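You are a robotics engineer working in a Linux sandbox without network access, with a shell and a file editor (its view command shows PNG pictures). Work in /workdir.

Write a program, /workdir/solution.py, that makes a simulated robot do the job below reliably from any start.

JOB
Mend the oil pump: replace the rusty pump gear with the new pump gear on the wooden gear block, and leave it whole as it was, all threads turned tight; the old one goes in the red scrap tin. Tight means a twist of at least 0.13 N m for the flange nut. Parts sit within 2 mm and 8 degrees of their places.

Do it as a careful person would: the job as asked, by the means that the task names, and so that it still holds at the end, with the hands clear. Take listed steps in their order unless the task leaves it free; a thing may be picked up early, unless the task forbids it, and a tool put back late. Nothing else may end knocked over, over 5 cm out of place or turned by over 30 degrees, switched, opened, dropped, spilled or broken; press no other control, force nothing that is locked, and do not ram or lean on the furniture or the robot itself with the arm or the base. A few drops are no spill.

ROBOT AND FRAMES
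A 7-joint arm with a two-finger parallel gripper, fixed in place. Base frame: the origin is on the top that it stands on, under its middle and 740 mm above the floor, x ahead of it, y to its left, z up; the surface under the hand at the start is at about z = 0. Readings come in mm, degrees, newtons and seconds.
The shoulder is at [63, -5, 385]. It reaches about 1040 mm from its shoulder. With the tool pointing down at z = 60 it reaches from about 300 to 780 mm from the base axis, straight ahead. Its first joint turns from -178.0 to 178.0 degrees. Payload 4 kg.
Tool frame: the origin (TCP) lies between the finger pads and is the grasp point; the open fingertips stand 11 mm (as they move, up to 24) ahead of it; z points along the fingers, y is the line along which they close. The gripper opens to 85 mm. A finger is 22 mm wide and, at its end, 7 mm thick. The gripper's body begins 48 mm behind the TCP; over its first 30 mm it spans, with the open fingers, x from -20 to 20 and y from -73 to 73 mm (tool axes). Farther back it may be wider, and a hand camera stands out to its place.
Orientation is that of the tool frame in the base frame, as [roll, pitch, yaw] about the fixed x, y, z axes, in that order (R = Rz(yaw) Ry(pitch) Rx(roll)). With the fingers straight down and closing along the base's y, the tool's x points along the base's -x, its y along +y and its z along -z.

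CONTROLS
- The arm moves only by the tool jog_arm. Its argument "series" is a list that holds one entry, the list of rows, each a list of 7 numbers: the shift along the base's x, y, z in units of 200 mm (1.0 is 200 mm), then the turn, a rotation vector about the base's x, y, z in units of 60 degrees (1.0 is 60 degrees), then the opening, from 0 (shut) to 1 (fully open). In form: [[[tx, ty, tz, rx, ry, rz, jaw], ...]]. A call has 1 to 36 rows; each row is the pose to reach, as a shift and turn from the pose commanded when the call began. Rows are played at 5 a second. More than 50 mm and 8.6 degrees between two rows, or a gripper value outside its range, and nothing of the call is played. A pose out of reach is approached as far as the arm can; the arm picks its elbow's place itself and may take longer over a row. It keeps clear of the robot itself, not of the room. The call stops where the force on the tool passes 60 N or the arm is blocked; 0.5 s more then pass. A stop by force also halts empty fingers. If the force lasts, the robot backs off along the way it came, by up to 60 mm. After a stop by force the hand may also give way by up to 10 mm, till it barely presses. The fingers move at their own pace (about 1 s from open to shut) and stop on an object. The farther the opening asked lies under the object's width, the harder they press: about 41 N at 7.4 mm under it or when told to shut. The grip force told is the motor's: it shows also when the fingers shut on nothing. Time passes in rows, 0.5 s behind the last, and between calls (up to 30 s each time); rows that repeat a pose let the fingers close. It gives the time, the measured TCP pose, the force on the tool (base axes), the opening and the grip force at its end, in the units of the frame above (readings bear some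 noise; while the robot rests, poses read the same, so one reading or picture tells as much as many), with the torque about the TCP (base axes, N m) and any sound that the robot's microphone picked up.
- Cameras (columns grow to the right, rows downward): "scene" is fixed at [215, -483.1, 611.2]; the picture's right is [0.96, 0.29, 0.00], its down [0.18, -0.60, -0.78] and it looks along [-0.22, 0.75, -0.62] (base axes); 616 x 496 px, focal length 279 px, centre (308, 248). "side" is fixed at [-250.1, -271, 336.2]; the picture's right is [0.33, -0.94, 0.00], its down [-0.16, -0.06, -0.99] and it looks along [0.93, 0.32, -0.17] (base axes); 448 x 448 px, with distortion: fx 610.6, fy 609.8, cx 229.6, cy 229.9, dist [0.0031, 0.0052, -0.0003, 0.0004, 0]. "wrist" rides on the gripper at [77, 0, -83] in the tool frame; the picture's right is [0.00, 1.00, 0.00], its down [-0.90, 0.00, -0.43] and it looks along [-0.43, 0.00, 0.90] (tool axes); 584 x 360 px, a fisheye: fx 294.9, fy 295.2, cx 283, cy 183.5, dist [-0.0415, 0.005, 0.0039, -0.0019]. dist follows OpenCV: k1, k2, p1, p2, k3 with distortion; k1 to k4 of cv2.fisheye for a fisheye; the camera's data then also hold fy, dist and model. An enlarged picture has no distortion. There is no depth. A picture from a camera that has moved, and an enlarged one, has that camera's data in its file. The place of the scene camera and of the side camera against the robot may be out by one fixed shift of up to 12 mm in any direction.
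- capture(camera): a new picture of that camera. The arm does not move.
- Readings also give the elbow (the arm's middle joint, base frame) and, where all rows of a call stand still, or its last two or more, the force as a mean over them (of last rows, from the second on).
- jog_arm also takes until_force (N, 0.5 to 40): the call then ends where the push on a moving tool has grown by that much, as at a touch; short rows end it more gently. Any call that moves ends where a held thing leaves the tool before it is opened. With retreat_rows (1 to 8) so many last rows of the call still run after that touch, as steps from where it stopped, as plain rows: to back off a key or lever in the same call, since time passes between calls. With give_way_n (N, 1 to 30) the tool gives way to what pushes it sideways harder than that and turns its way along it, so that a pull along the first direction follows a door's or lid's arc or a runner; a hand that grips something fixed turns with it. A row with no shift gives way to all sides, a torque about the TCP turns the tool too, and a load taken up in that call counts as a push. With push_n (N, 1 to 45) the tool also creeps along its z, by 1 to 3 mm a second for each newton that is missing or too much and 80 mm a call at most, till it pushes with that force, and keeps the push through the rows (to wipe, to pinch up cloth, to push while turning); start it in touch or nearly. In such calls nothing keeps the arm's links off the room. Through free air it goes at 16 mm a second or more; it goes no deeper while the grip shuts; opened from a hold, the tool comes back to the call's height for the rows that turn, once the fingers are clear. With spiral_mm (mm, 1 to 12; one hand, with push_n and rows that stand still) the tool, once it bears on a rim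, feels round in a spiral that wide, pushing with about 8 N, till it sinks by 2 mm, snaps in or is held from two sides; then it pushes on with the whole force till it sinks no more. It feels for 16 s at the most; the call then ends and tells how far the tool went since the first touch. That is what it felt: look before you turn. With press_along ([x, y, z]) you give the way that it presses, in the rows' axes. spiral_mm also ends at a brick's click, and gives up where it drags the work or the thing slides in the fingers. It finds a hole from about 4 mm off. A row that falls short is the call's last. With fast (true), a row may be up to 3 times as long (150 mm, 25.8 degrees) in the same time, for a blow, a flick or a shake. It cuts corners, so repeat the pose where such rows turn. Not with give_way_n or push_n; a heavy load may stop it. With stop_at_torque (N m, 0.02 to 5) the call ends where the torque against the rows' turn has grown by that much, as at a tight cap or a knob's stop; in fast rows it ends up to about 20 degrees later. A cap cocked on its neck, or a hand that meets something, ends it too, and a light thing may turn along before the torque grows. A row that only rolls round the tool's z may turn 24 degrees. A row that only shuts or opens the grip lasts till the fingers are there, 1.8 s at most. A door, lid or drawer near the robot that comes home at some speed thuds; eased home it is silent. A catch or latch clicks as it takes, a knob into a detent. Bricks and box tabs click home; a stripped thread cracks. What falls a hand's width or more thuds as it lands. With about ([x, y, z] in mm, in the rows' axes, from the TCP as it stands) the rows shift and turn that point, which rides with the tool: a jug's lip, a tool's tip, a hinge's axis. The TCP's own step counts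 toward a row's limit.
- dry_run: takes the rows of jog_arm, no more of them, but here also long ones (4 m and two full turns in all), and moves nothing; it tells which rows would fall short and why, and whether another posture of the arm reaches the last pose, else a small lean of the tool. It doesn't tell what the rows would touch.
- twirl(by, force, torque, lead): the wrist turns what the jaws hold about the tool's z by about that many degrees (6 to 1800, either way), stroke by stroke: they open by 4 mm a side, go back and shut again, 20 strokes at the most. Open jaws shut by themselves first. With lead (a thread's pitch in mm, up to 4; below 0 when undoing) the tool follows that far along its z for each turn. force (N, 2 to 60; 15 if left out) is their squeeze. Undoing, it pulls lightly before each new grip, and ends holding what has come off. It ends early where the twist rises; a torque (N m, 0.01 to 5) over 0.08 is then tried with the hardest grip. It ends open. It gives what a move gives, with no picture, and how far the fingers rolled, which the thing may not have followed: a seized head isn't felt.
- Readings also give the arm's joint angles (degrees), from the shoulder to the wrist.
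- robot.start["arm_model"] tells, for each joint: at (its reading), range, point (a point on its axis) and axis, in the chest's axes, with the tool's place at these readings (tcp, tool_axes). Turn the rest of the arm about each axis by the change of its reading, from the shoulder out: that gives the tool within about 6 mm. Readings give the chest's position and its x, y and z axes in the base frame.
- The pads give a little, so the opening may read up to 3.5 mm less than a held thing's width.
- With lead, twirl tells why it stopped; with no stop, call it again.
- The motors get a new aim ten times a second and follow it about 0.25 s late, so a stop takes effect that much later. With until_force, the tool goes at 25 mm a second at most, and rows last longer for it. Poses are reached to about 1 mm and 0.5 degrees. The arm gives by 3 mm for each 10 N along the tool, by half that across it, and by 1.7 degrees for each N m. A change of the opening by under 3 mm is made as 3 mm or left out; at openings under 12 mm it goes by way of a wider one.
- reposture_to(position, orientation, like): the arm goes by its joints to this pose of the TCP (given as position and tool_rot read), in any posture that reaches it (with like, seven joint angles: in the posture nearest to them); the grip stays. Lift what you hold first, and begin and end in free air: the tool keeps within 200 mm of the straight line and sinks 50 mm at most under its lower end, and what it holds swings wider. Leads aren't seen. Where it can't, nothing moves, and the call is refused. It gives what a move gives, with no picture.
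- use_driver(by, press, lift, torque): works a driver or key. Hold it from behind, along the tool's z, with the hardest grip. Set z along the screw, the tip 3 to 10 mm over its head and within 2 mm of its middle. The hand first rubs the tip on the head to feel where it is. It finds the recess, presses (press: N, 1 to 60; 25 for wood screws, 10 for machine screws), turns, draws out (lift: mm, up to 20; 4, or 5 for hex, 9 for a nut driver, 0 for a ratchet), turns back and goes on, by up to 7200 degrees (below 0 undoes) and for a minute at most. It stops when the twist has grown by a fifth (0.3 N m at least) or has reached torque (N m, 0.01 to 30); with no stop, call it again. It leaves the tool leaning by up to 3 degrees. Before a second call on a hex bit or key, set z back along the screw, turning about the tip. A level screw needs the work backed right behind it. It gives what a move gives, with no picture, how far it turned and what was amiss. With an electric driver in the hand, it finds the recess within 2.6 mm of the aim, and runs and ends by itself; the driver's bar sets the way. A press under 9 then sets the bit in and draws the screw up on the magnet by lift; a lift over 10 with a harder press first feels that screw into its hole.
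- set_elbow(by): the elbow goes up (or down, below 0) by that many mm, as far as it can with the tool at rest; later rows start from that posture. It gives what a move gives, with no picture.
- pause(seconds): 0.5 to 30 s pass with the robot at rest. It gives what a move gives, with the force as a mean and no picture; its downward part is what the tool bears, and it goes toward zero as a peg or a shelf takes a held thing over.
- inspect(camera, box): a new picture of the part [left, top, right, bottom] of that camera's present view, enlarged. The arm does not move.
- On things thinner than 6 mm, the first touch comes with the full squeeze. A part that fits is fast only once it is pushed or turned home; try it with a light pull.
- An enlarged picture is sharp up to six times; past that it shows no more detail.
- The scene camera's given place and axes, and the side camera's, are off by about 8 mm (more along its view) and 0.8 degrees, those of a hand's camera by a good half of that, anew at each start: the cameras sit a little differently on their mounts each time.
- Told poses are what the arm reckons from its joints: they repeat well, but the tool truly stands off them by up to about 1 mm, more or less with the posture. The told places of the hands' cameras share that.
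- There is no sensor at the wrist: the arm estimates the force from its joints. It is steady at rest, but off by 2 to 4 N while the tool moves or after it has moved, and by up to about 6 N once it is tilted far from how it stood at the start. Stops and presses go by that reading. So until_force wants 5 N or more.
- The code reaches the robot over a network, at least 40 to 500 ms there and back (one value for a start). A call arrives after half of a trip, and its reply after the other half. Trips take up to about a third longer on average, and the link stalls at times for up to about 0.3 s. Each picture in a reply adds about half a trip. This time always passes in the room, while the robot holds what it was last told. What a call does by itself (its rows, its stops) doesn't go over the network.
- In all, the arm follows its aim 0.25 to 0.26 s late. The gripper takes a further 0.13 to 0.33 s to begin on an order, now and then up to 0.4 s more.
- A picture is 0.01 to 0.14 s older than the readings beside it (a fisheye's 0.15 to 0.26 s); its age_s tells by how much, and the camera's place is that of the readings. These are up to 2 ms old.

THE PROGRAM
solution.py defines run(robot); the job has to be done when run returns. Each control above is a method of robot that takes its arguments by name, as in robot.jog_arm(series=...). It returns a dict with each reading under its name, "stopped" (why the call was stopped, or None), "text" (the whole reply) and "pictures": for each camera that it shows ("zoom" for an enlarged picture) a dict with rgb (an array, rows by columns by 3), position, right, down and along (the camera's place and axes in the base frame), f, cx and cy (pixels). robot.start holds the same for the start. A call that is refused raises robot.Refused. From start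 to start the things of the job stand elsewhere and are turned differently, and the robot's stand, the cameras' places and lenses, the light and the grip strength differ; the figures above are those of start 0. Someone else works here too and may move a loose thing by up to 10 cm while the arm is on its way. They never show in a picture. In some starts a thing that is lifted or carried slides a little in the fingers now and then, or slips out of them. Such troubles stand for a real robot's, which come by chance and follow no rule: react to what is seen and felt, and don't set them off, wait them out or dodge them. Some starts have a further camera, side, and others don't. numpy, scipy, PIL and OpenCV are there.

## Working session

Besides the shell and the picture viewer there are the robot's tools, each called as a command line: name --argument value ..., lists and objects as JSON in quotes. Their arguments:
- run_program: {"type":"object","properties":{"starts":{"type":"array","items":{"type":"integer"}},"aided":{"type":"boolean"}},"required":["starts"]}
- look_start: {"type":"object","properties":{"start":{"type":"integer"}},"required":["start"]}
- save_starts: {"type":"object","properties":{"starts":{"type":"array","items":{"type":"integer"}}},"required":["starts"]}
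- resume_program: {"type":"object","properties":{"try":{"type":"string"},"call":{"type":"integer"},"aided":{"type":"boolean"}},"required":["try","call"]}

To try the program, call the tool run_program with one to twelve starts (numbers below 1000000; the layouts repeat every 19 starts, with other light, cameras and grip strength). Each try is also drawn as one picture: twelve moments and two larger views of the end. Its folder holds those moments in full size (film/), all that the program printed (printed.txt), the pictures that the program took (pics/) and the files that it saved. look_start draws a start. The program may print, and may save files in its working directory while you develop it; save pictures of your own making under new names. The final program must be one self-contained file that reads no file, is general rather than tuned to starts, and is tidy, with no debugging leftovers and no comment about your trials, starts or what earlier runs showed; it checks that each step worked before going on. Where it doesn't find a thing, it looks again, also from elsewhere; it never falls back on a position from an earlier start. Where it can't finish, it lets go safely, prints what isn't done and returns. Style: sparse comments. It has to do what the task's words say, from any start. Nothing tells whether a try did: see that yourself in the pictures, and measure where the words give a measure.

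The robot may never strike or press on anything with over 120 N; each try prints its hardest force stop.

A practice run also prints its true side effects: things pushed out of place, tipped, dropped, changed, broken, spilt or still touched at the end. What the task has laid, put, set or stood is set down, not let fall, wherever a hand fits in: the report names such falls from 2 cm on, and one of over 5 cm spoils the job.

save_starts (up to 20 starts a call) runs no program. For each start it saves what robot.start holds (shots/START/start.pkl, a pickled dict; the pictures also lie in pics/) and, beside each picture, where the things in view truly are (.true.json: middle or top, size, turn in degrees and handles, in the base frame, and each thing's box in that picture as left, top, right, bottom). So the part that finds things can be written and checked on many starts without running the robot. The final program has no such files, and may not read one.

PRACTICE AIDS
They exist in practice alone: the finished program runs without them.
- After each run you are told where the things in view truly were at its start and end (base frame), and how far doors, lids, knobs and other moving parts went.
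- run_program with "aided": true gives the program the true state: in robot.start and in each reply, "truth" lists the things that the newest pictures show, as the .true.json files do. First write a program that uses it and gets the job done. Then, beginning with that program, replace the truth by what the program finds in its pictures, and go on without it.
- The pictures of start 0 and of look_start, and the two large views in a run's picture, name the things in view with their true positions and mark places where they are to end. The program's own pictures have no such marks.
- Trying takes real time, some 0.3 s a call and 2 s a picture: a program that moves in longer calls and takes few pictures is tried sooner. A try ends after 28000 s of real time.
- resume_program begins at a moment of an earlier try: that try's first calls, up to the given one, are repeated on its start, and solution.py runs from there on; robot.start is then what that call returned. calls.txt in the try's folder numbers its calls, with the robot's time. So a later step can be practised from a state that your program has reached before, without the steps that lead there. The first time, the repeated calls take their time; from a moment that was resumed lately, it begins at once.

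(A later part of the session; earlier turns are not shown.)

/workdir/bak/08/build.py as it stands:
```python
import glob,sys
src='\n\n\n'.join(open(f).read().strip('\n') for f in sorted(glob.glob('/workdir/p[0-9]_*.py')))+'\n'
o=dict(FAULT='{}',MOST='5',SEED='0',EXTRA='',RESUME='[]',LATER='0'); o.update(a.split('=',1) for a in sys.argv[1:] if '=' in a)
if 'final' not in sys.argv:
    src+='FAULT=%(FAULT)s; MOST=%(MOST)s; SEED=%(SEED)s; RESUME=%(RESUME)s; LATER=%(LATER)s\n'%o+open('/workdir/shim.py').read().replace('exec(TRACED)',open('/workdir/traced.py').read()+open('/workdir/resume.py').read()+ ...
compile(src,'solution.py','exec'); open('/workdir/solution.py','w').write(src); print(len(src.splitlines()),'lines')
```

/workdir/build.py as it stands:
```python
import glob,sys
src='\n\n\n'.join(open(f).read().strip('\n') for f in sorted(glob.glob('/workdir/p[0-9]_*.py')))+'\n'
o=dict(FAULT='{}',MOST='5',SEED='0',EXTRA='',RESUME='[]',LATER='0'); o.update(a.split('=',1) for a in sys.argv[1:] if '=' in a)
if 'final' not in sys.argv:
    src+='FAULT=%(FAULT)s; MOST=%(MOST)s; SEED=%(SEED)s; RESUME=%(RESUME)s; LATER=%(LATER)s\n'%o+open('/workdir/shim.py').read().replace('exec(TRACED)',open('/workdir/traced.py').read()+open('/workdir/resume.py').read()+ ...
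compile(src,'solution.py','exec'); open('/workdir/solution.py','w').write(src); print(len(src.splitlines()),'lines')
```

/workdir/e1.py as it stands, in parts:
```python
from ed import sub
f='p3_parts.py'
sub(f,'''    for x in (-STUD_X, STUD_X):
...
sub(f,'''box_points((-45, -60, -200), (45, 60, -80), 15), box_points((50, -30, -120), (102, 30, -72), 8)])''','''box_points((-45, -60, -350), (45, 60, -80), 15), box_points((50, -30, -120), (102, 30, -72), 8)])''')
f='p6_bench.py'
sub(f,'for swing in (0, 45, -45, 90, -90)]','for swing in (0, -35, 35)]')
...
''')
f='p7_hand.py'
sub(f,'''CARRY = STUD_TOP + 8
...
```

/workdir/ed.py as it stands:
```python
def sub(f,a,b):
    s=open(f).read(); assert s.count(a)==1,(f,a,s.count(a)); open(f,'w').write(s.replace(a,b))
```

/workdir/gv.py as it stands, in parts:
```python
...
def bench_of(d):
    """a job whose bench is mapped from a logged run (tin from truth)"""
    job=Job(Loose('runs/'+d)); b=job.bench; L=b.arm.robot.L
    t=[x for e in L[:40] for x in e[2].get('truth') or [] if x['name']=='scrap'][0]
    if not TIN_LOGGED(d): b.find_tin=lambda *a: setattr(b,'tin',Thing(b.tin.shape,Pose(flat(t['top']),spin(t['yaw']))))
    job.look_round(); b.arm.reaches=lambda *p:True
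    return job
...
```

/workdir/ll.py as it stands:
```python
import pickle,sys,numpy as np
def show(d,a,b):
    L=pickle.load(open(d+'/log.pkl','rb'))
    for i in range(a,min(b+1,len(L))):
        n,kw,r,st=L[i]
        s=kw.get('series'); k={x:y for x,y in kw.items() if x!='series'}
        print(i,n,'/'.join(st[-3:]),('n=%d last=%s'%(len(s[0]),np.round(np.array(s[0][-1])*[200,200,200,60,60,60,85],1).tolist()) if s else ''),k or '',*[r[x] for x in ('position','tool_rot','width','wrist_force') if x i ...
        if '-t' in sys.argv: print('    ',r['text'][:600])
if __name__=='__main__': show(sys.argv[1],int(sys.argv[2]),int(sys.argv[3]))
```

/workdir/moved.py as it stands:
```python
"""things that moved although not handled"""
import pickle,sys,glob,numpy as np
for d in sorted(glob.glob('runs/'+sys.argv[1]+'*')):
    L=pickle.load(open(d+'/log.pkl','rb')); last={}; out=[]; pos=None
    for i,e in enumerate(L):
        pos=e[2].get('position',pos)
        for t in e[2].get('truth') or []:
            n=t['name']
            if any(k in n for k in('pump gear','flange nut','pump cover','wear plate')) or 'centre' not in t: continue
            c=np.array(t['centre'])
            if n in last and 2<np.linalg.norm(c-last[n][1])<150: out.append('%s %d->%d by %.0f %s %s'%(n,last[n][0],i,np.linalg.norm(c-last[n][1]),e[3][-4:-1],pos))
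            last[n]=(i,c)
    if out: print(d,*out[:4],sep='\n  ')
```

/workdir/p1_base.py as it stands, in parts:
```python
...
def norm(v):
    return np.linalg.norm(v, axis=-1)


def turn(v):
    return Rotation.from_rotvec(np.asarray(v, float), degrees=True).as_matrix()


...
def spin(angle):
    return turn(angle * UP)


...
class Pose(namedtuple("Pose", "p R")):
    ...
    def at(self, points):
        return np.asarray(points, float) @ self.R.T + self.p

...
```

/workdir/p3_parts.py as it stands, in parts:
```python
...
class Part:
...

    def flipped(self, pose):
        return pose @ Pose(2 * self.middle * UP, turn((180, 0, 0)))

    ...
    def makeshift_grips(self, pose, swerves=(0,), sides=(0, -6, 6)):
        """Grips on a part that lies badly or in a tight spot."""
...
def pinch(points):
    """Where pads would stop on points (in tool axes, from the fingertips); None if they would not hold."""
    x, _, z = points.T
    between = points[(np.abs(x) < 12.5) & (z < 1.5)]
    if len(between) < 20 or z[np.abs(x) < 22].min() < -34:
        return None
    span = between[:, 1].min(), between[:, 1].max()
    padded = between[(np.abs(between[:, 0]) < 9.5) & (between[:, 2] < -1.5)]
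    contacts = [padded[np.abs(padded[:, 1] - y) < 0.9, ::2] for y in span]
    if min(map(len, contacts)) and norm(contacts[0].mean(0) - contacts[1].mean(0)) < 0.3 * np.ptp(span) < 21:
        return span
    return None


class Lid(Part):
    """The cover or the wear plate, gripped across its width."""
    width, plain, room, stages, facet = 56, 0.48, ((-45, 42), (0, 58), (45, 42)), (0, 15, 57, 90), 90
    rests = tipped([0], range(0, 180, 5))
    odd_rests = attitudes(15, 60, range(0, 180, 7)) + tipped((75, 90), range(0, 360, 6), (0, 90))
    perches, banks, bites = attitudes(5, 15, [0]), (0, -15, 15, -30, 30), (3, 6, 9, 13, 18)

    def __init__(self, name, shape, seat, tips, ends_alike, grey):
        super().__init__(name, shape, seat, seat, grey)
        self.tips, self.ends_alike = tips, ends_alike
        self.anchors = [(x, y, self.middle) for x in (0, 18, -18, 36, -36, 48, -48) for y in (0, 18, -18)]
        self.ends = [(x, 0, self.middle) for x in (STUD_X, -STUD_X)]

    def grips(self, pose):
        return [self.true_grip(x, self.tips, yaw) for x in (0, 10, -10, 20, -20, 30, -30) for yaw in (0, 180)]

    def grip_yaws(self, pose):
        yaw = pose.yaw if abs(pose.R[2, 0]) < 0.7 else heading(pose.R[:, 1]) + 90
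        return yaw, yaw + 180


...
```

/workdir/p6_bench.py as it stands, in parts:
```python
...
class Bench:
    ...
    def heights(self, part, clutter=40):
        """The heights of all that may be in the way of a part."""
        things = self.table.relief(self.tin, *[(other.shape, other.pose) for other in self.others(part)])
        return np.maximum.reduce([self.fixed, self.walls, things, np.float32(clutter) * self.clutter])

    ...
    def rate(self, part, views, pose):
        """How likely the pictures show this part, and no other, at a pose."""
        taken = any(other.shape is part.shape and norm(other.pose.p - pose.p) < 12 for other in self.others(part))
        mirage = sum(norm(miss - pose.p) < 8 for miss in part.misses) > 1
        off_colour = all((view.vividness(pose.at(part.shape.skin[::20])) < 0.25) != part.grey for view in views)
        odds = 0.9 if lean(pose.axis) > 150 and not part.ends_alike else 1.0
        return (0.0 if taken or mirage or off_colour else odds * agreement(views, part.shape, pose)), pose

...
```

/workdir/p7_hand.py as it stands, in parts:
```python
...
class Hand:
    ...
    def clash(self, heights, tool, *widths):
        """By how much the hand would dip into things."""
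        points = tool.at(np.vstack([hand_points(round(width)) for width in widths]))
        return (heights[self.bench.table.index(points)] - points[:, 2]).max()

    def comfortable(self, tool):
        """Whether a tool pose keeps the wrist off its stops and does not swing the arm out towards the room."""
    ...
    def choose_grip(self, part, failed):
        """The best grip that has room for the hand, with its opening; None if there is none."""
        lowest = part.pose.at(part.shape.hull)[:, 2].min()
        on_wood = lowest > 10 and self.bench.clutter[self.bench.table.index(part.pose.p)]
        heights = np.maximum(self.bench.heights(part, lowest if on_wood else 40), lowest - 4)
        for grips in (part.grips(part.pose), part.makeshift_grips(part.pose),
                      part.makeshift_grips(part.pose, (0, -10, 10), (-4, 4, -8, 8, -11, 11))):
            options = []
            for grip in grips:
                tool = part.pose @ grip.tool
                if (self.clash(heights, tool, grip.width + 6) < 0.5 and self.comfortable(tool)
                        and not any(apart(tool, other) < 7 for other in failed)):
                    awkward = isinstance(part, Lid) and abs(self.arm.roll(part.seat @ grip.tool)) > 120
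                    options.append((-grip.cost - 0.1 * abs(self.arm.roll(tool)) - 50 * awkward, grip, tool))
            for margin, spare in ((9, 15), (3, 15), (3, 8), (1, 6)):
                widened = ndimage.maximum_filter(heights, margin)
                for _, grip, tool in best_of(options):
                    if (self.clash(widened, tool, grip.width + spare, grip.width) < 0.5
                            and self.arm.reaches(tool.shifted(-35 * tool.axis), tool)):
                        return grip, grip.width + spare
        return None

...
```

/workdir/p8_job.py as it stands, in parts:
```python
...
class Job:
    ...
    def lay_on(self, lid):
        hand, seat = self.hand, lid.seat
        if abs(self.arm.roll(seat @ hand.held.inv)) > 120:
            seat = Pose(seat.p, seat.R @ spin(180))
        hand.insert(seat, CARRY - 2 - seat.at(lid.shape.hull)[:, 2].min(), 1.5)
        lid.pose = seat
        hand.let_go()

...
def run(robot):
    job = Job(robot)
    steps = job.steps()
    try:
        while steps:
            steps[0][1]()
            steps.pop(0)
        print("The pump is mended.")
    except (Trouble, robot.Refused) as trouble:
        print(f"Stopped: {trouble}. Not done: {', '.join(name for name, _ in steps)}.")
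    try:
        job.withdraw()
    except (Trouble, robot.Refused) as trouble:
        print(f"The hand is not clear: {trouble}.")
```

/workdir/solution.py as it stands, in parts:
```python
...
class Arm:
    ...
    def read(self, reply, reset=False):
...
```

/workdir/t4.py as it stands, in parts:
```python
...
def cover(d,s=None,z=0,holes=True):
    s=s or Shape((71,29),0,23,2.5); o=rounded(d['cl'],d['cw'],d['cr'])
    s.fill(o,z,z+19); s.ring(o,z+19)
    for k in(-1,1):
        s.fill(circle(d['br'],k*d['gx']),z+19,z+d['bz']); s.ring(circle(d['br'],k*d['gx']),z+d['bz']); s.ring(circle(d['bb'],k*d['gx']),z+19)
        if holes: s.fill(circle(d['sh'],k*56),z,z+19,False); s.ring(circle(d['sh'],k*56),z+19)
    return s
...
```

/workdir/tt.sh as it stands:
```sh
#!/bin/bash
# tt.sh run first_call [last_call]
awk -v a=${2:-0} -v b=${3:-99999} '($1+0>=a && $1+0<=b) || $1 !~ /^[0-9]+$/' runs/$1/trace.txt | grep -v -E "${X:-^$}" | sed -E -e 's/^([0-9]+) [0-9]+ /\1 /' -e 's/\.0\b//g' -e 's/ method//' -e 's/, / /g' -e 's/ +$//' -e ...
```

resume_program --try "032_start81" --call 270 --aided true

```text
start 81: the program ran to its end; ended at 885 s after 134 calls; force stops 0; side effects: none; picture: runs/033_start81/film.png
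truly, at the start (base frame, mm): pump gear middle [509.0, 281.0, 28.0], turned -51.0 degrees; brass wear plate middle [545.0, 205.0, 55.0], turned -135.0 degrees; pump cover middle [545.0, 205.0, 69.0], turned -135.0 degrees; flange nut middle [584.0, 245.0, 82.0], turned -135.0 degrees; flange nut middle [505.0, 165.0, 82.0], turned -135.0 degrees; scrap top [484.0, 23.0, 4.0], turned -136.0 degrees; red-ringed gear middle [364.0, -145.0, 22.0], turned -113.0 degrees; red scrap tin middle [484.0, 23.0, 18.0], turned -136.0 degrees; black lock washer middle [364.0, -25.0, 19.0], turned 8.0 degrees; needle bearing middle [304.0, -85.0, 22.0], turned -124.0 degrees; mainshaft nut middle [304.0, -205.0, 16.0], turned -135.0 degrees; left gear board middle [304.0, -85.0, 9.0], turned -135.0 degrees; wooden gear block middle [403.0, 106.0, 13.0], turned -135.0 degrees
truly, at the end (base frame, mm): pump gear middle [532.0, 192.0, 42.0], turned -46.0 degrees; brass wear plate middle [544.0, 205.0, 55.0], turned -135.0 degrees; pump cover middle [545.0, 205.0, 69.0], turned -135.0 degrees; flange nut middle [584.0, 245.0, 82.0], turned 12.0 degrees; flange nut middle [505.0, 165.0, 82.0], turned 13.0 degrees; rusty pump gear middle [482.0, 22.0, 32.0], turned -136.0 degrees; scrap top [484.0, 23.0, 4.0], turned -136.0 degrees; wooden gear block middle [403.0, 106.0, 13.0], turned -135.0 degrees; red scrap tin middle [484.0, 23.0, 18.0], turned -136.0 degrees; black lock washer middle [364.0, -25.0, 19.0], turned 8.0 degrees; distance sleeve middle [304.0, 35.0, 15.0], turned -25.0 degrees; ribbed wooden rest middle [718.0, 329.0, 8.0], turned -135.0 degrees; oil pump leaflet middle [829.0, 58.0, 133.0], turned -137.0 degrees; needle bearing middle [304.0, -85.0, 22.0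], turned -124.0 degrees; yellow-ringed gear middle [244.0, -25.0, 18.0], turned -36.0 degrees; left gear board middle [304.0, -85.0, 9.0], turned -135.0 degrees
The pump is mended.
```

```bash
cd /workdir && W=170 ./tt.sh 033_start81 266 312; python ll.py runs/033_start81 275 284 | cut -c1-220
```

```text
266  hunt wear plate [543.9 204.8 47.8]
270  examine P(543.9 204.8 47.8 y44.9 l0) True P(548.8 203.9 80.1 y49.3 l16) true(549 204 80 y-131 l164) 0.78
271  choose_grip T(553.6 205.9 97.7 y48 l16) True w56 o71
273  confirm True P(548.7 204.3 80 y49.1 l16) true(549 204 80 y-131 l164) 0.79
276  straighten wear plate
277  insert P(544.4 205.3 54.5 y45 l0) 46.00 1.50
279  check_hold [0.2 0.1 18] lean 2.08 yaw -0.19 0.80 0.80 0.80
281  ! touch  [544.3 205.1 73.1] w56.0
287 examine P(544.4 205.3 54.5 y45 l0) True P(544.3 205.3 54.4 y44.9 l1) true(544 205 55 y-135 l180) 0.82
287 transfer pump cover
288  choose_grip T(384.4 315.3 23.8 y45 l0) True w56 o71
290  confirm True P(385.3 315.3 -0.3 y45.1 l0) true(385 315 11 y-135 l0) 0.86
293  straighten pump cover
293  insert P(544.4 205.3 57 y45 l0) 41.00 1.50
295  check_hold [0.5 -0.1 23.9] lean 0.20 yaw 0.00 0.80 0.80 0.80
297  ! touch  [544.3 204.5 81.4] w56.0
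303 examine P(544.4 205.3 57 y45 l0) True P(544.2 204.5 56.4 y44.9 l0) true(545 205 69 y-135 l0) 0.79
303 do_up_nut flange nut
303  transfer flange nut
304  choose_grip T(544.4 365.3 28.2 y16 l0) True w17 o32
306  confirm True P(544.7 365.9 -0 y46 l0) true(545 366 6 y45 l0) 0.70
309  straighten flange nut
309  insert P(584.1 244.9 85 y34 l0) 12 3
311  check_hold [-0.4 -0.1 28.6] lean 0.25 yaw -30.50 0.70 0.70 0.70
275 jog_arm grasp/feel/play n=2 last=[-6.1, -2.5, -23.1, -0.1, -0.0, -0.1, 71.0] {'until_force': 7} [553.4, 206.0, 97.2] [-173.0, 14.9, 49.0] 70.8 [-1.2, -1.1, 2.0]  
276 jog_arm grasp/grip/play n=1 last=[0.0, 0.0, 0.0, 0.0, 0.0, 0.0, 0.0]  [553.4, 206.2, 97.2] [-173.0, 14.8, 49.0] 56.0 [-1.5, -1.1, 2.1]  
277 jog_arm straighten/fly/play n=7 last=[-6.6, -2.9, 20.6, 6.5, -15.1, 0.0, 0.0]  [547.0, 203.9, 118.6] [-180.0, 0.1, 48.1] 56.0 [-1.8, -0.8, -4.5]  
278 jog_arm travel/fly/play n=4 last=[-2.5, 1.6, 0.5, 0.0, -0.0, -3.2, 0.0]  [544.0, 205.3, 118.0] [180.0, 0.2, 45.1] 56.0 [-1.1, -1.4, -2.1]  
279 inspect check_hold/look/zoom  {'camera': 'wrist', 'box': [94, 9, 445, 360]}  
280 jog_arm insert/fly/play n=2 last=[-0.5, -0.6, -0.1, 1.6, -1.5, -0.2, 0.0]  [543.7, 204.3, 118.9] [-180.0, -2.0, 44.7] 56.0 [-1.7, -1.4, -3.1]  
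281 jog_arm insert/feel/play n=4 last=[0.0, 0.1, -49.6, 0.0, 0.0, 0.0, 0.0] {'until_force': 8} [544.3, 205.1, 73.1] [180.0, -2.0, 44.8] 56.0 [-1.8, -0.9, -2.0] stopped in row 4: the force on the tool changed by as much a
282 jog_arm let_go/grip/play n=1 last=[0.0, 0.0, 0.0, 0.0, 0.0, 0.0, 70.0]  [544.3, 205.0, 73.2] [180.0, -2.0, 44.7] 70.4 [-1.6, -0.6, -0.4]  
283 jog_arm let_go/fly/play n=3 last=[-0.9, -0.9, 35.0, 0.0, 0.0, 0.0, 70.0]  [543.1, 204.3, 108.3] [180.0, -2.0, 44.7] 70.4 [-0.3, -2.8, -0.2]  
284 jog_arm travel/fly/play n=7 last=[1.1, 1.0, 21.9, -1.8, 1.0, 33.2, 85.0]  [544.0, 204.4, 129.7] [179.9, -0.4, 77.8] 85.2 [-2.8, -1.3, 0.8]  
```

```bash
cd /workdir && cat > t39.py <<'EOF'
"""why no grip on the plate standing on edge (032_80)"""
from gv import *
d='032_start80'; j=bench_of(d); b=j.bench; h=j.hand
p=j.plate; p.pose=Pose(np.array([247.8,533.5,80.3]),spin(90.1)@turn((90,0,0)))
j.cover.pose=Pose(np.array([49,511,0.]),spin(90))
for n in j.nuts: n.pose=None
lowest=p.pose.at(p.shape.hull)[:,2].min(); H=np.maximum(b.heights(p,40),lowest-4)
for flip in (1,-1):
    p.pose=Pose(p.pose.p,spin(90.1)@turn((90*flip,0,0)))
    G=list(p.makeshift_grips(p.pose)); print(len(G),sorted(set(round(g.width) for g in G)))
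    print(sum(h.comfortable(p.pose@g.tool) for g in G), sum(h.clash(H,p.pose@g.tool,g.width+6)<.5 for g in G), h.choose_grip(p,[]) is not None)
EOF
python t39.py; python build.py 'FAULT={"Nut":0.15,"Lid":0.15,"Gear":0.15}' MOST=1 SEED=3 'RESUME=[("029_start75",264)]'
```

```text
2 [2]
1 2 True
0 []
0 0 False
1897 lines
```

resume_program --try "029_start75" --call 264 --aided true

```text
start 75: the program ran to its end; ended at 494 s after 0 calls; force stops 0; side effects: none; picture: runs/034_start75/film.png
truly, at the start (base frame, mm): pump gear middle [297.0, 55.0, 28.0], turned 136.0 degrees; brass wear plate middle [270.0, 190.0, 55.0], turned 0.0 degrees; pump cover middle [270.0, 190.0, 69.0], turned 0.0 degrees; flange nut middle [214.0, 190.0, 82.0], turned 0.0 degrees; flange nut middle [326.0, 190.0, 82.0], turned 0.0 degrees; scrap top [435.0, 290.0, 4.0], turned 0.0 degrees; oil pump leaflet middle [238.0, 458.0, 133.0], turned 1.0 degrees; ribbed wooden rest middle [60.0, 225.0, 8.0], turned 0.0 degrees; red scrap tin middle [435.0, 290.0, 18.0], turned 0.0 degrees
truly, at the end (base frame, mm): pump gear middle [252.0, 190.0, 42.0], turned 0.0 degrees; pump gear middle [288.0, 190.0, 42.0], turned 19.0 degrees; brass wear plate middle [281.0, 121.0, 9.0], turned 8.0 degrees; pump cover middle [391.0, -21.0, 11.0], turned 0.0 degrees; flange nut middle [181.0, 280.0, 6.0], turned 180.0 degrees; flange nut middle [390.0, 69.0, 6.0], turned 149.0 degrees; rusty pump gear middle [435.0, 290.0, 32.0], turned 16.0 degrees; scrap top [435.0, 290.0, 4.0], turned 0.0 degrees; wooden gear block middle [440.0, 160.0, 13.0], turned 0.0 degrees; red scrap tin middle [435.0, 290.0, 18.0], turned 0.0 degrees; distance sleeve middle [560.0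, 140.0, 15.0], turned 110.0 degrees; black lock washer middle [560.0, 225.0, 19.0], turned 143.0 degrees; ribbed wooden rest middle [60.0, 225.0, 8.0], turned 0.0 degrees; yellow-ringed gear middle [645.0, 140.0, 18.0], turned 99.0 degrees; needle bearing middle [645.0, 225.0, 22.0], turned 11.0 degrees; left gear board middle [645.0, 225.0, 9.0], turned 0.0 degrees
EXCEPTION
```

```bash
cd /workdir && tail -12 runs/034_start75/trace.txt | cut -c1-200;  W=150 ./tt.sh 034_start75 190 250 | head -30
```

```text
  File "solution.py", line 873, in look
    return self.zoom(self.wide.project(point), max(half, 49))
           ~~~~~~~~~^^^^^^^^^^^^^^^^^^^^^^^^^^^^^^^^^^^^^^^^^
  File "solution.py", line 867, in zoom
    return self.view(self.arm.robot.inspect(camera="wrist", box=box), "zoom")
                     ~~~~~~~~~~~~~~~~~~~~~~^^^^^^^^^^^^^^^^^^^^^^^^^
  File "solution.py", line 1787, in _f
    r=getattr(s.r,name)(**kw); s.L.append(s.pack(name,kw,r)); s.t=r.get('time',s.t)
  File "solution.py", line 1887, in _f
    assert s.L[s.i][0]==name,(s.i,name,s.L[s.i][0])
           ^^^^^^^^^^^^^^^^^
AssertionError: (211, 'inspect', 'jog_arm')
191  straighten rusty gear
193  see_tin True P(434.8 289.1 0 y0 l0)
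196  ! touch  [435.2 289.7 69.5] w12.8
198  set_down P(434.8 289.1 32 y15.8 l0) -> True
198 transfer new gear
198  hunt new gear [297 53.9 28.2]
202  examine P(297 53.9 28.2 y29.4 l1) True P(296.5 54.1 28 y28.5 l0) true(297 55 28 y136 l0) 0.47
203  choose_grip T(296.5 54.1 65.3 y11 l0) True w13 o28
205  confirm True P(296.4 54.6 28 y28.7 l0) true(297 55 28 y136 l0) 0.51
208  straighten new gear
208  insert P(287.8 189.1 42 y17.8 l0) 44 2
209  insert raised AssertionError((211 'inspect' 'jog_arm'))
209 transfer raised AssertionError((211 'inspect' 'jog_arm'))
Traceback (most recent call last):
  File "solution.py" line 1894 in run
  try: _run(log)
  ~~~~^^^^^
  File "solution.py" line 1756 in run
  steps[0][1]()
  ~~~~~~~~~~~^^
  File "solution.py" line 1703 in fit_new_gear
  self.hand.transfer(self.new self.mesh)
  ~~~~~~~~~~~~~~~~~~^^^^^^^^^^^^^^^^^^^^^
  File "solution.py" line 1801 in _g
  try: r=f(*a,**kw)
  ~^^^^^^^^^
  File "solution.py" line 1516 in transfer
  return put(part)
  File "solution.py" line 1697 in mesh
  hand.insert(Pose(gear.seat.p spin(yaw)) 44 2)
```

```bash
cd /workdir && python - <<'EOF'
from ed import sub
sub('p3_parts.py','norm(contacts[0].mean(0) - contacts[1].mean(0)) < 0.3 * np.ptp(span) < 21:','norm(contacts[0].mean(0) - contacts[1].mean(0)) < max(0.3 * np.ptp(span), 4) < 21:')
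EOF
python t39.py; python build.py 'FAULT={"Nut":0.1,"Lid":0.25,"Gear":0.15}' MOST=1 SEED=4 'RESUME=[("032_start80",316)]'
```

```text
116 [2]
54 68 True
140 [2]
64 86 True
1897 lines
```

resume_program --try "032_start80" --call 316 --aided true

```text
start 80: the program ran to its end; ended at 1628 s after 569 calls; force stops 0; side effects: none; picture: runs/035_start80/film.png
truly, at the start (base frame, mm): pump gear middle [354.0, 558.0, 28.0], turned 17.0 degrees; brass wear plate middle [240.0, 530.0, 55.0], turned -90.0 degrees; pump cover middle [240.0, 530.0, 69.0], turned -90.0 degrees; flange nut middle [240.0, 586.0, 82.0], turned -90.0 degrees; flange nut middle [240.0, 474.0, 82.0], turned -90.0 degrees; scrap top [365.0, 428.0, 4.0], turned -91.0 degrees; wooden gear block middle [210.0, 360.0, 13.0], turned -90.0 degrees; distance sleeve middle [190.0, 240.0, 15.0], turned 20.0 degrees; black lock washer middle [275.0, 240.0, 19.0], turned 53.0 degrees; red scrap tin middle [365.0, 428.0, 18.0], turned -91.0 degrees; yellow-ringed gear middle [190.0, 155.0, 18.0], turned 9.0 degrees
truly, at the end (base frame, mm): pump gear middle [240.0, 512.0, 42.0], turned 36.0 degrees; brass wear plate middle [240.0, 531.0, 55.0], turned -90.0 degrees; pump cover middle [240.0, 531.0, 69.0], turned -90.0 degrees; flange nut middle [240.0, 586.0, 82.0], turned 56.0 degrees; flange nut middle [240.0, 474.0, 82.0], turned 57.0 degrees; rusty pump gear middle [364.0, 429.0, 32.0], turned -88.0 degrees; scrap top [365.0, 428.0, 4.0], turned -91.0 degrees; wooden gear block middle [210.0, 360.0, 13.0], turned -90.0 degrees; red scrap tin middle [365.0, 428.0, 18.0], turned -91.0 degrees; black lock washer middle [275.0, 240.0, 19.0], turned 53.0 degrees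; distance sleeve middle [190.0, 240.0, 15.0], turned 20.0 degrees; oil pump leaflet middle [537.0, 470.0, 133.0], turned -93.0 degrees; ribbed wooden rest middle [275.0, 740.0, 8.0], turned -90.0 degrees; needle bearing middle [275.0, 155.0, 22.0], turned -79.0 degrees; yellow-ringed gear middle [190.0, 155.0, 18.0], turned 9.0 degrees; left gear board middle [275.0, 155.0, 9.0], turned -90.0 degrees
The pump is mended.
```

```bash
cd /workdir && python moved.py 035; W=150 X='check_hold|raised|guesses|straighten|confirm True|hunt|lose' ./tt.sh 035_start80 316 | head -120
```

```text
316  examine P(246.3 534.3 81.5 y-90 l87) True P(247.8 533.5 80.3 y90.1 l90) true(249 533 80 y-90 l90) 0.66
317  choose_grip T(248 539.4 104.4 y90 l0) False w2 o17
322  right wear plate
337  ! touch  [93.7 654 51.9] w5.0
339  set_down P(99 651 27.9 y160.4 l90) 60 -> True
343  examine P(99 651 27.9 y160.4 l90) True P(94.5 652.6 27.7 y160.8 l90) true(96 652 28 y-19 l90) 0.75
344  choose_grip T(88.8 654.8 51.8 y161 l0) False w2 o17
349  right wear plate
365  ! the held thing left the tool  [93.4 651.6 113.3] w0.0
371  examine P(99.3 651.1 27.9 y177 l90) True P(77.4 652 24.8 y174.4 l91) true(79 652 28 y-6 l90) 0.61
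372  choose_grip T(73.6 652.5 50.3 y174 l15) False w2 o17
377  right wear plate
395  ! touch  [94.7 651.9 49.9] w5.0
397  set_down P(99 651 27.9 y178.5 l90) 60 -> True
401  examine P(99 651 27.9 y178.5 l90) True P(100.3 651.3 26.7 y178.9 l90) true(101 651 28 y-1 l90) 0.73
402  choose_grip T(94.4 651.7 50.8 y179 l0) False w2 o17
407  right wear plate
425  ! touch  [93 652.2 50.5] w5.0
427  set_down P(99 651 27.9 y176.2 l90) 60 -> True
431  examine P(99 651 27.9 y176.2 l90) True P(96.3 651.6 25.8 y176 l90) true(97 651 28 y-4 l90) 0.69
432  choose_grip T(92.2 652 51.3 y176 l15) False w2 o17
437  right wear plate
454  ! the held thing left the tool  [95.1 651.7 92.5] w0.0
460  examine P(99.2 651.1 28.3 y177 l90) True P(95.1 649.3 25.8 y176.5 l90) true(96 649 28 y-4 l90) 0.70
461  choose_grip T(89.4 649.9 49.9 y177 l0) False w2 o17
466  right wear plate
482  ! the held thing left the tool  [88.5 649.9 112] w0.0
488  examine P(94.1 649.4 28.9 y176.8 l90) True P(92.9 651.1 25.8 y177 l90) true(95 651 28 y-3 l90) 0.63
489  choose_grip T(88.8 651.5 51.3 y177 l15) False w2 o17
494  right wear plate
512  ! touch  [95 652 51.1] w5.0
514  set_down P(99 651 27.9 y176.9 l90) 60 -> True
518  examine P(99 651 27.9 y176.9 l90) True P(96.2 651.2 26.2 y177 l90) true(98 651 28 y-3 l90) 0.67
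519  choose_grip T(92.2 651.5 51.6 y177 l15) False w2 o17
524  right wear plate
542  ! touch  [94.8 651.8 51.5] w5.0
544  set_down P(99 651 27.9 y176.7 l90) 60 -> True
548  examine P(99 651 27.9 y176.7 l90) True P(97 651.2 26 y176.9 l90) true(99 651 28 y-3 l90) 0.65
549  choose_grip T(93 651.6 51.4 y177 l15) False w2 o17
554  right wear plate
572  ! touch  [94.6 651.9 51.5] w5.0
574  set_down P(99 651 27.9 y176.6 l90) 60 -> True
578  examine P(99 651 27.9 y176.6 l90) True P(97.1 651.3 25.8 y176.6 l90) true(99 651 28 y-4 l90) 0.65
579  choose_grip T(93.2 651.7 51.2 y177 l15) False w2 o17
584  right wear plate
602  ! touch  [95.1 652.2 50.9] w5.0
604  set_down P(99 651 27.9 y176.8 l90) 60 -> True
608  examine P(99 651 27.9 y176.8 l90) True P(96.1 635.6 -3.5 y176.3 l75) true(101 651 28 y-3 l90) 0.83
608  choose_grip None
608  drag wear plate
611  ! touch  [77.3 633 39.9] w0.0
618  examine P(47.2 626.9 -3.5 y176.3 l75) False P(47.2 626.9 -3.5 y176.3 l75) true(101 650 28 y-4 l90) 0.48
633  tiles [99 651 27.9] 220.00
637  examine P(56.1 649.7 26 y-3.2 l82) True P(67.1 643.5 18.6 y175.5 l75) true(101 650 28 y-4 l90) 0.51
637  choose_grip None
637  drag wear plate
645  examine P(67.1 643.5 18.6 y175.5 l75) True P(56.9 645.1 18.2 y175 l76) true(101 650 28 y-4 l90) 0.51
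646  choose_grip T(69.7 650.2 56.9 y175 l0) False w3 o18
648  confirm False P(56.9 645.1 18.2 y175 l76) true(101 650 28 y-4 l90) 0.27
652  examine P(56.9 645.1 18.2 y175 l76) True P(82.4 654.1 64.6 y-151.4 l77) true(101 650 28 y-4 l90) 0.49
653  choose_grip T(84.6 644 73.7 y81 l47) False w57 o72
655  confirm False P(82.4 654.1 64.6 y-151.4 l77) true(101 650 28 y-4 l90) 0.02
659  examine P(82.4 654.1 64.6 y-151.4 l77) True P(99.7 650.2 23.2 y175.7 l90) true(101 650 28 y-4 l90) 0.66
660  choose_grip T(96 650.6 48.6 y176 l15) False w2 o17
665  right wear plate
683  ! touch  [94.8 651.4 48.4] w5.0
685  set_down P(99 651 27.9 y176.3 l90) 60 -> True
689  examine P(99 651 27.9 y176.3 l90) True P(96.8 650.9 26.4 y176.5 l90) true(98 650 28 y-4 l90) 0.73
690  choose_grip T(90.9 651.4 50.5 y176 l0) False w2 o17
695  right wear plate
713  ! touch  [93 651.4 51] w5.0
715  set_down P(99 651 27.9 y176.8 l90) 60 -> True
719  examine P(99 651 27.9 y176.8 l90) True P(95.5 635.3 -2.8 y176.4 l75) true(100 650 28 y-3 l90) 0.84
719  choose_grip None
719  drag wear plate
722  ! touch  [77.5 631.9 39.8] w0.0
724  ! touch  [69.6 629.5 37] w0.0
729  examine P(88.5 633.4 -2.8 y176.4 l75) False P(88.5 633.4 -2.8 y176.4 l75) true(102 683 3 y-3 l180) 0.15
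744  tiles [99 651 27.9] 220.00
748  examine P(100.7 683.7 1.2 y177.7 l2) True P(101.4 683.6 2.4 y177.7 l0) true(102 683 3 y-3 l180) 0.83
749  choose_grip T(101.4 683.6 20.8 y178 l0) True w56 o71
754  insert P(239 531 54.5 y90 l0) 46.00 1.50
764 examine P(239 531 54.5 y90 l0) True P(240.1 531.8 53.2 y89.9 l1)  0.75
764 transfer pump cover
765  choose_grip T(49 511 23.8 y90 l0) True w56 o71
770  insert P(239 531 57 y90 l0) 41.00 1.50
780 examine P(239 531 57 y90 l0) True P(239.1 531.8 56.8 y89.9 l1) true(240 531 69 y-90 l0) 0.76
780 do_up_nut flange nut
780  transfer flange nut
781  choose_grip T(119 581 28.2 y60 l0) True w17 o32
783  confirm False P(119 581 0 y30.4 l0) true(104 581 6 y89 l0) 0.02
787  examine P(119 581 0 y30.4 l0) True P(102.9 581.7 -0 y28.3 l0) true(104 581 6 y89 l0) 0.65
788  choose_grip T(102.9 581.7 28.2 y58 l0) True w17 o32
793  insert P(239 587 85 y16.6 l0) 12 3
801  read_nut True P(239 587 84.6 y17.6 l0) true(240 586 91 y76 l0) 0.72
830  ! twirl the twist at the wrist rose to the torque asked for  [238.7 586.7 103.3] w26.1 [('fingers rolled' 550) ('strokes' 6)]
834  read_nut True P(239 587 76.7 y-3.3 l0) true(240 586 82 y55 l0) 0.63
834 do_up_nut flange nut
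834  transfer flange nut
835  choose_grip T(109 421 28.2 y61 l0) True w17 o32
840  insert P(239 475 85 y18.6 l0) 12 3
844  ! touch  [239.7 475.2 113.9] w16.8
848  read_nut True P(239 475 85.1 y19.7 l0) true(240 474 91 y78 l0) 0.72
880  ! twirl the twist at the wrist rose to the torque asked for  [239.2 474.8 103.3] w26.1 [('fingers rolled' 364) ('strokes' 5)]
884  read_nut True P(239 475 75.9 y-1.1 l0) true(240 474 82 y57 l0) 0.62
```

```bash
cd /workdir && python - <<'EOF'
from ed import sub
sub('p3_parts.py','(0, 15, 57, 90), 90','(0, 15, 57, 76, 90), 90')
sub('p3_parts.py','''    def flipped(self, pose):''','''    def bottom(self, pose):
        return pose.at(self.shape.hull)[:, 2].min()

    def flipped(self, pose):''')
sub('p6_bench.py','''        mirage = sum(norm(miss - pose.p) < 8 for miss in part.misses) > 1
''','''        mirage = sum(norm(miss - pose.p) < 8 for miss in part.misses) > 1 or part.bottom(pose) < -12
''')
sub('p7_hand.py','lowest = part.pose.at(part.shape.hull)[:, 2].min()','lowest = part.bottom(part.pose)')
sub('p8_job.py','seat.at(lid.shape.hull)[:, 2].min()','lid.bottom(seat)')
EOF
python build.py 'FAULT={"Nut":0.1,"Lid":0.25,"Gear":0.15}' MOST=1 SEED=4 'RESUME=[("032_start80",316)]'
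```

```text
1900 lines
```

resume_program --try "032_start80" --call 316 --aided true

```text
start 80: the program ran to its end; ended at 1065 s after 168 calls; force stops 0; side effects: none; picture: runs/036_start80/film.png
truly, at the start (base frame, mm): pump gear middle [354.0, 558.0, 28.0], turned 17.0 degrees; brass wear plate middle [240.0, 530.0, 55.0], turned -90.0 degrees; pump cover middle [240.0, 530.0, 69.0], turned -90.0 degrees; flange nut middle [240.0, 586.0, 82.0], turned -90.0 degrees; flange nut middle [240.0, 474.0, 82.0], turned -90.0 degrees; scrap top [365.0, 428.0, 4.0], turned -91.0 degrees; wooden gear block middle [210.0, 360.0, 13.0], turned -90.0 degrees; distance sleeve middle [190.0, 240.0, 15.0], turned 20.0 degrees; black lock washer middle [275.0, 240.0, 19.0], turned 53.0 degrees; red scrap tin middle [365.0, 428.0, 18.0], turned -91.0 degrees; yellow-ringed gear middle [190.0, 155.0, 18.0], turned 9.0 degrees
truly, at the end (base frame, mm): pump gear middle [240.0, 548.0, 42.0], turned -90.0 degrees; pump gear middle [240.0, 512.0, 42.0], turned 36.0 degrees; brass wear plate middle [240.0, 530.0, 55.0], turned -90.0 degrees; pump cover middle [240.0, 531.0, 69.0], turned -90.0 degrees; flange nut middle [240.0, 586.0, 82.0], turned 55.0 degrees; flange nut middle [240.0, 474.0, 82.0], turned 58.0 degrees; rusty pump gear middle [364.0, 429.0, 32.0], turned -88.0 degrees; scrap top [365.0, 428.0, 4.0], turned -91.0 degrees; wooden gear block middle [210.0, 360.0, 13.0], turned -90.0 degrees; red scrap tin middle [365.0, 428.0, 18.0], turned -91.0 degrees; black lock washer middle [275.0, 240.0, 19.0], turned 53.0 degrees; distance sleeve middle [190.0, 240.0, 15.0], turned 20.0 degrees; oil pump leaflet middle [537.0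, 470.0, 133.0], turned -93.0 degrees; ribbed wooden rest middle [275.0, 740.0, 8.0], turned -90.0 degrees; needle bearing middle [275.0, 155.0, 22.0], turned -79.0 degrees; yellow-ringed gear middle [190.0, 155.0, 18.0], turned 9.0 degrees
The pump is mended.
```

```bash
cd /workdir && python moved.py 036; W=150 X='check_hold|raised|guesses|straighten|confirm True|hunt|lose' ./tt.sh 036_start80 316 380 | head -20; python build.py 'FAULT={"Nut":0.15,"Lid":0.15,"Gear":0.15}' MOST=1 SEED=3 'RESUME=[("029_start76",155)]'
```

```text
316  examine P(246.3 534.3 81.5 y-90 l87) True P(247.8 533.5 80.3 y90.1 l90) true(249 533 80 y-90 l90) 0.66
317  choose_grip T(248 539.4 104.4 y90 l0) False w2 o17
322  right wear plate
338  ! touch  [71.6 645.3 50.6] w5.0
340  set_down P(79 641 27.7 y-164.6 l76) 60 -> True
344  examine P(79 641 27.7 y-164.6 l76) True P(67.4 666.6 2.4 y-164.3 l0) true(69 666 3 y16 l180) 0.84
345  choose_grip T(67.4 666.6 20.8 y-164 l0) True w56 o71
350  insert P(239 531 54.5 y90 l0) 46.00 1.50
360 examine P(239 531 54.5 y90 l0) True P(239.5 531.4 54.4 y89.9 l1) true(240 530 55 y-90 l180) 0.74
360 transfer pump cover
361  choose_grip T(49 511 23.8 y90 l0) True w56 o71
366  insert P(239 531 57 y90 l0) 41.00 1.50
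370  ! touch  [239.9 530.9 80.5] w56.1
376 examine P(239 531 57 y90 l0) True P(239.5 531.3 56.8 y90.2 l1) true(240 531 69 y-90 l0) 0.77
376 do_up_nut flange nut
376  transfer flange nut
377  choose_grip T(119 581 28.2 y60 l0) True w17 o32
379  confirm False P(119 581 0 y30.4 l0) true(104 581 6 y89 l0) 0.02
1900 lines
```

resume_program --try "029_start76" --call 155 --aided true

```text
start 76: the program ran to its end; ended at 917 s after 220 calls; force stops 0; side effects: none; picture: runs/037_start76/film.png
truly, at the start (base frame, mm): pump gear middle [325.0, 103.0, 28.0], turned 9.0 degrees; brass wear plate middle [474.0, 134.0, 55.0], turned -135.0 degrees; pump cover middle [474.0, 134.0, 69.0], turned -135.0 degrees; flange nut middle [513.0, 174.0, 82.0], turned -135.0 degrees; flange nut middle [434.0, 95.0, 82.0], turned -135.0 degrees; scrap top [512.0, 3.0, 4.0], turned -141.0 degrees; wooden gear block middle [332.0, 35.0, 13.0], turned -135.0 degrees; ribbed wooden rest middle [647.0, 258.0, 8.0], turned -135.0 degrees; red scrap tin middle [512.0, 3.0, 18.0], turned -141.0 degrees; distance sleeve middle [233.0, -35.0, 15.0], turned -25.0 degrees
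truly, at the end (base frame, mm): pump gear middle [486.0, 147.0, 42.0], turned -135.0 degrees; pump gear middle [461.0, 122.0, 42.0], turned 26.0 degrees; brass wear plate middle [473.0, 134.0, 55.0], turned -135.0 degrees; pump cover middle [474.0, 134.0, 69.0], turned -135.0 degrees; flange nut middle [513.0, 174.0, 82.0], turned 12.0 degrees; flange nut middle [434.0, 95.0, 82.0], turned 50.0 degrees; rusty pump gear middle [511.0, 4.0, 32.0], turned -134.0 degrees; scrap top [512.0, 3.0, 4.0], turned -141.0 degrees; wooden gear block middle [332.0, 35.0, 13.0], turned -135.0 degrees; red scrap tin middle [512.0, 3.0, 18.0], turned -141.0 degrees; black lock washer middle [293.0, -96.0, 19.0], turned 8.0 degrees; distance sleeve middle [233.0, -35.0, 15.0], turned -25.0 degrees; oil pump leaflet middle [617.0, -171.0, 133.0], turned -136.0 degrees; ribbed wooden rest middle [649.0, 260.0, 8.0], turned -136.0 degrees; needle bearing middle [233.0, -156.0, 22.0], turned -124.0 degrees; yellow-ringed gear middle [173.0, -95.0, 18.0], turned -36.0 degrees
The pump is mended.
```

```bash
cd /workdir && W=150 X='check_hold|raised|guesses|straighten|confirm True|hunt|lose' ./tt.sh 037_start76 155 200 | head -20; mkdir -p bak/09 && cp p[0-9]_*.py shim.py traced.py resume.py build.py bak/09/; python build.py
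```

```text
155  examine P(488.8 258.5 2.8 y25 l0) True P(495.5 242.3 11.5 y32.3 l21) true(496 242 12 y-148 l20) 0.89
155  choose_grip None
155  drag wear plate
158  ! touch  [495.1 243.7 41.8] w0.0
165  examine P(491.6 333.6 11.5 y32.3 l21) False P(491.6 333.6 11.5 y32.3 l21) true(496 257 8 y-149 l11) 0.05
180  tiles [488.8 258.5 2.8] 220.00
184  examine P(495.6 257.2 7.9 y31.3 l13) True P(495.8 257.4 7.8 y31.2 l13) true(496 257 8 y-149 l11) 0.86
185  choose_grip T(507.9 265 22.1 y31 l15) False w53 o68
190  right wear plate
194  ! touch  [499.1 327.1 23.2] w56.0
196  set_down P(493.2 314.3 9.6 y60.6 l15) 60 -> True
200  examine P(493.2 314.3 9.6 y60.6 l15) True P(493.5 314.3 2.5 y60.9 l0) true(494 314 3 y-119 l0) 0.83
1900 lines
```

```bash
cd /workdir && python - <<'EOF'
from ed import sub
sub('p8_job.py','''    except (Trouble, robot.Refused) as trouble:
        print(f"Stopped''','''    except Exception as trouble:
        print(f"Stopped''')
sub('p8_job.py','''    except (Trouble, robot.Refused) as trouble:
        print(f"The hand''','''    except Exception as trouble:
        print(f"The hand''')
sub('build.py',"if 'final' not in sys.argv:\n","if 'final' not in sys.argv:\n    src=src.replace('except Exception as trouble','except (Trouble, robot.Refused) as trouble')\n")
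EOF
python build.py final && cat > lint.py <<'EOF'
import ast,re,collections
s=open('solution.py').read(); t=ast.parse(s)
words=collections.Counter(re.findall(r'[A-Za-z_]\w*',s))
print('once:',sorted({n.name for n in ast.walk(t) if isinstance(n,(ast.FunctionDef,ast.ClassDef)) and words[n.name]<2}|{n.id for n in ast.walk(t) if isinstance(n,ast.Name) and words[n.id]<2 and isinstance(n.ctx,ast.Store)}|{n.attr for n in ast.walk(t) if isinstance(n,ast.Attribute) and isinstance(n.ctx,ast.Store) and words[n.attr]<2}))
for f in ast.walk(t):
    if isinstance(f,ast.FunctionDef):
        st={n.id for n in ast.walk(f) if isinstance(n,ast.Name) and isinstance(n.ctx,ast.Store)}|{a.arg for a in f.args.args}
        ld={n.id for n in ast.walk(f) if isinstance(n,ast.Name) and isinstance(n.ctx,ast.Load)}
        u=st-ld-{'self','_'}
        if u: print('unused in',f.name,u)
for i,l in enumerate(s.splitlines(),1):
    if len(l)>120: print(i,len(l),l.strip())
EOF
python lint.py
```

```text
1767 lines
once: ['__matmul__', 'run']
unused in grips {'pose'}
unused in grips {'pose'}
unused in grips {'pose'}
253 128 return np.dstack([(gx * gx - gy * gy).sum(2), 2 * (gx * gy).sum(2), (gx * gx + gy * gy).sum(2)]) * self.clear[..., None]
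601 121 for yaw, swerve, pitch, bank in itertools.product(self.grip_yaws(pose), swerves, range(-45, 46, 15), self.banks):
766 122 self.read(self.robot.jog_arm(series=self.rows([self.aim] * 2, [self.jaw] * 2), push_n=8, spiral_mm=3), reset=True)
803 122 ends = np.array([[self.bearing(pose.p), self.radius(pose.p), pose.p[2], self.roll(pose), *tilt_and_yaw(pose.R)[0]]
1036 123 for (x, z), roll in zip(((65, 140), (-65, 140), (0, 180), (-65, 140), (65, 140)), self.rolls(-90, -90, 0, 90, 90)):
1140 121 strange = survey.seen & ((~survey.bare & ~known) | on_wood) & (np.abs(self.arm.radius(survey.cells) - 480) < 300)
1149 131 return [(spot, 36) for spot in spots[busy & (norm(spots - flat(near)) < 165) & (self.walls[self.table.index(spots)] < 70)]]
1169 121 poses += [pose for _, pose in search(views, part.shape, [R @ part.seat.R for R in part.perches], places)[:4]]
1315 127 free = np.minimum(depth(table.floor & (heights == 0)), 45) + np.minimum(190 - np.abs(arm.radius(table.cells) - 480), 0)
1329 137 if self.comfortable(start.shifted(shifts[-1])) and all(self.clash(widened, start.shifted(s), 0) < 0 for s in shifts):
1356 123 self.arm.fly(between(self.arm.aim, level.shifted(flat(pose.at(low) - level.at(low), rise)) @ self.held.inv, 4))
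1388 134 level = max((heights[table.index(tool.at(points))] - points @ tool.R[2]).max() for tool in [arm.aim] + arm.arc(arm.aim, goal))
1398 134 turns, places = [turn(a * y) @ pose.R for a in (0, -4, 4, -8, 8, -13, 13)], patch(pose.p, 8, 0.8, (z, x * (size / 73) ** 1.5))
1399 126 slid = fit([view], shape, search([view], shape, turns, places, most=80)[0][1], (size / 50, 1, 3, 1, 4, 4), arm.pose.R)
1432 121 bother = norm(points - flat(near)) + 3 * crossings + 1.5 * np.maximum(150 - bench.inland[table.index(points)], 0)
```

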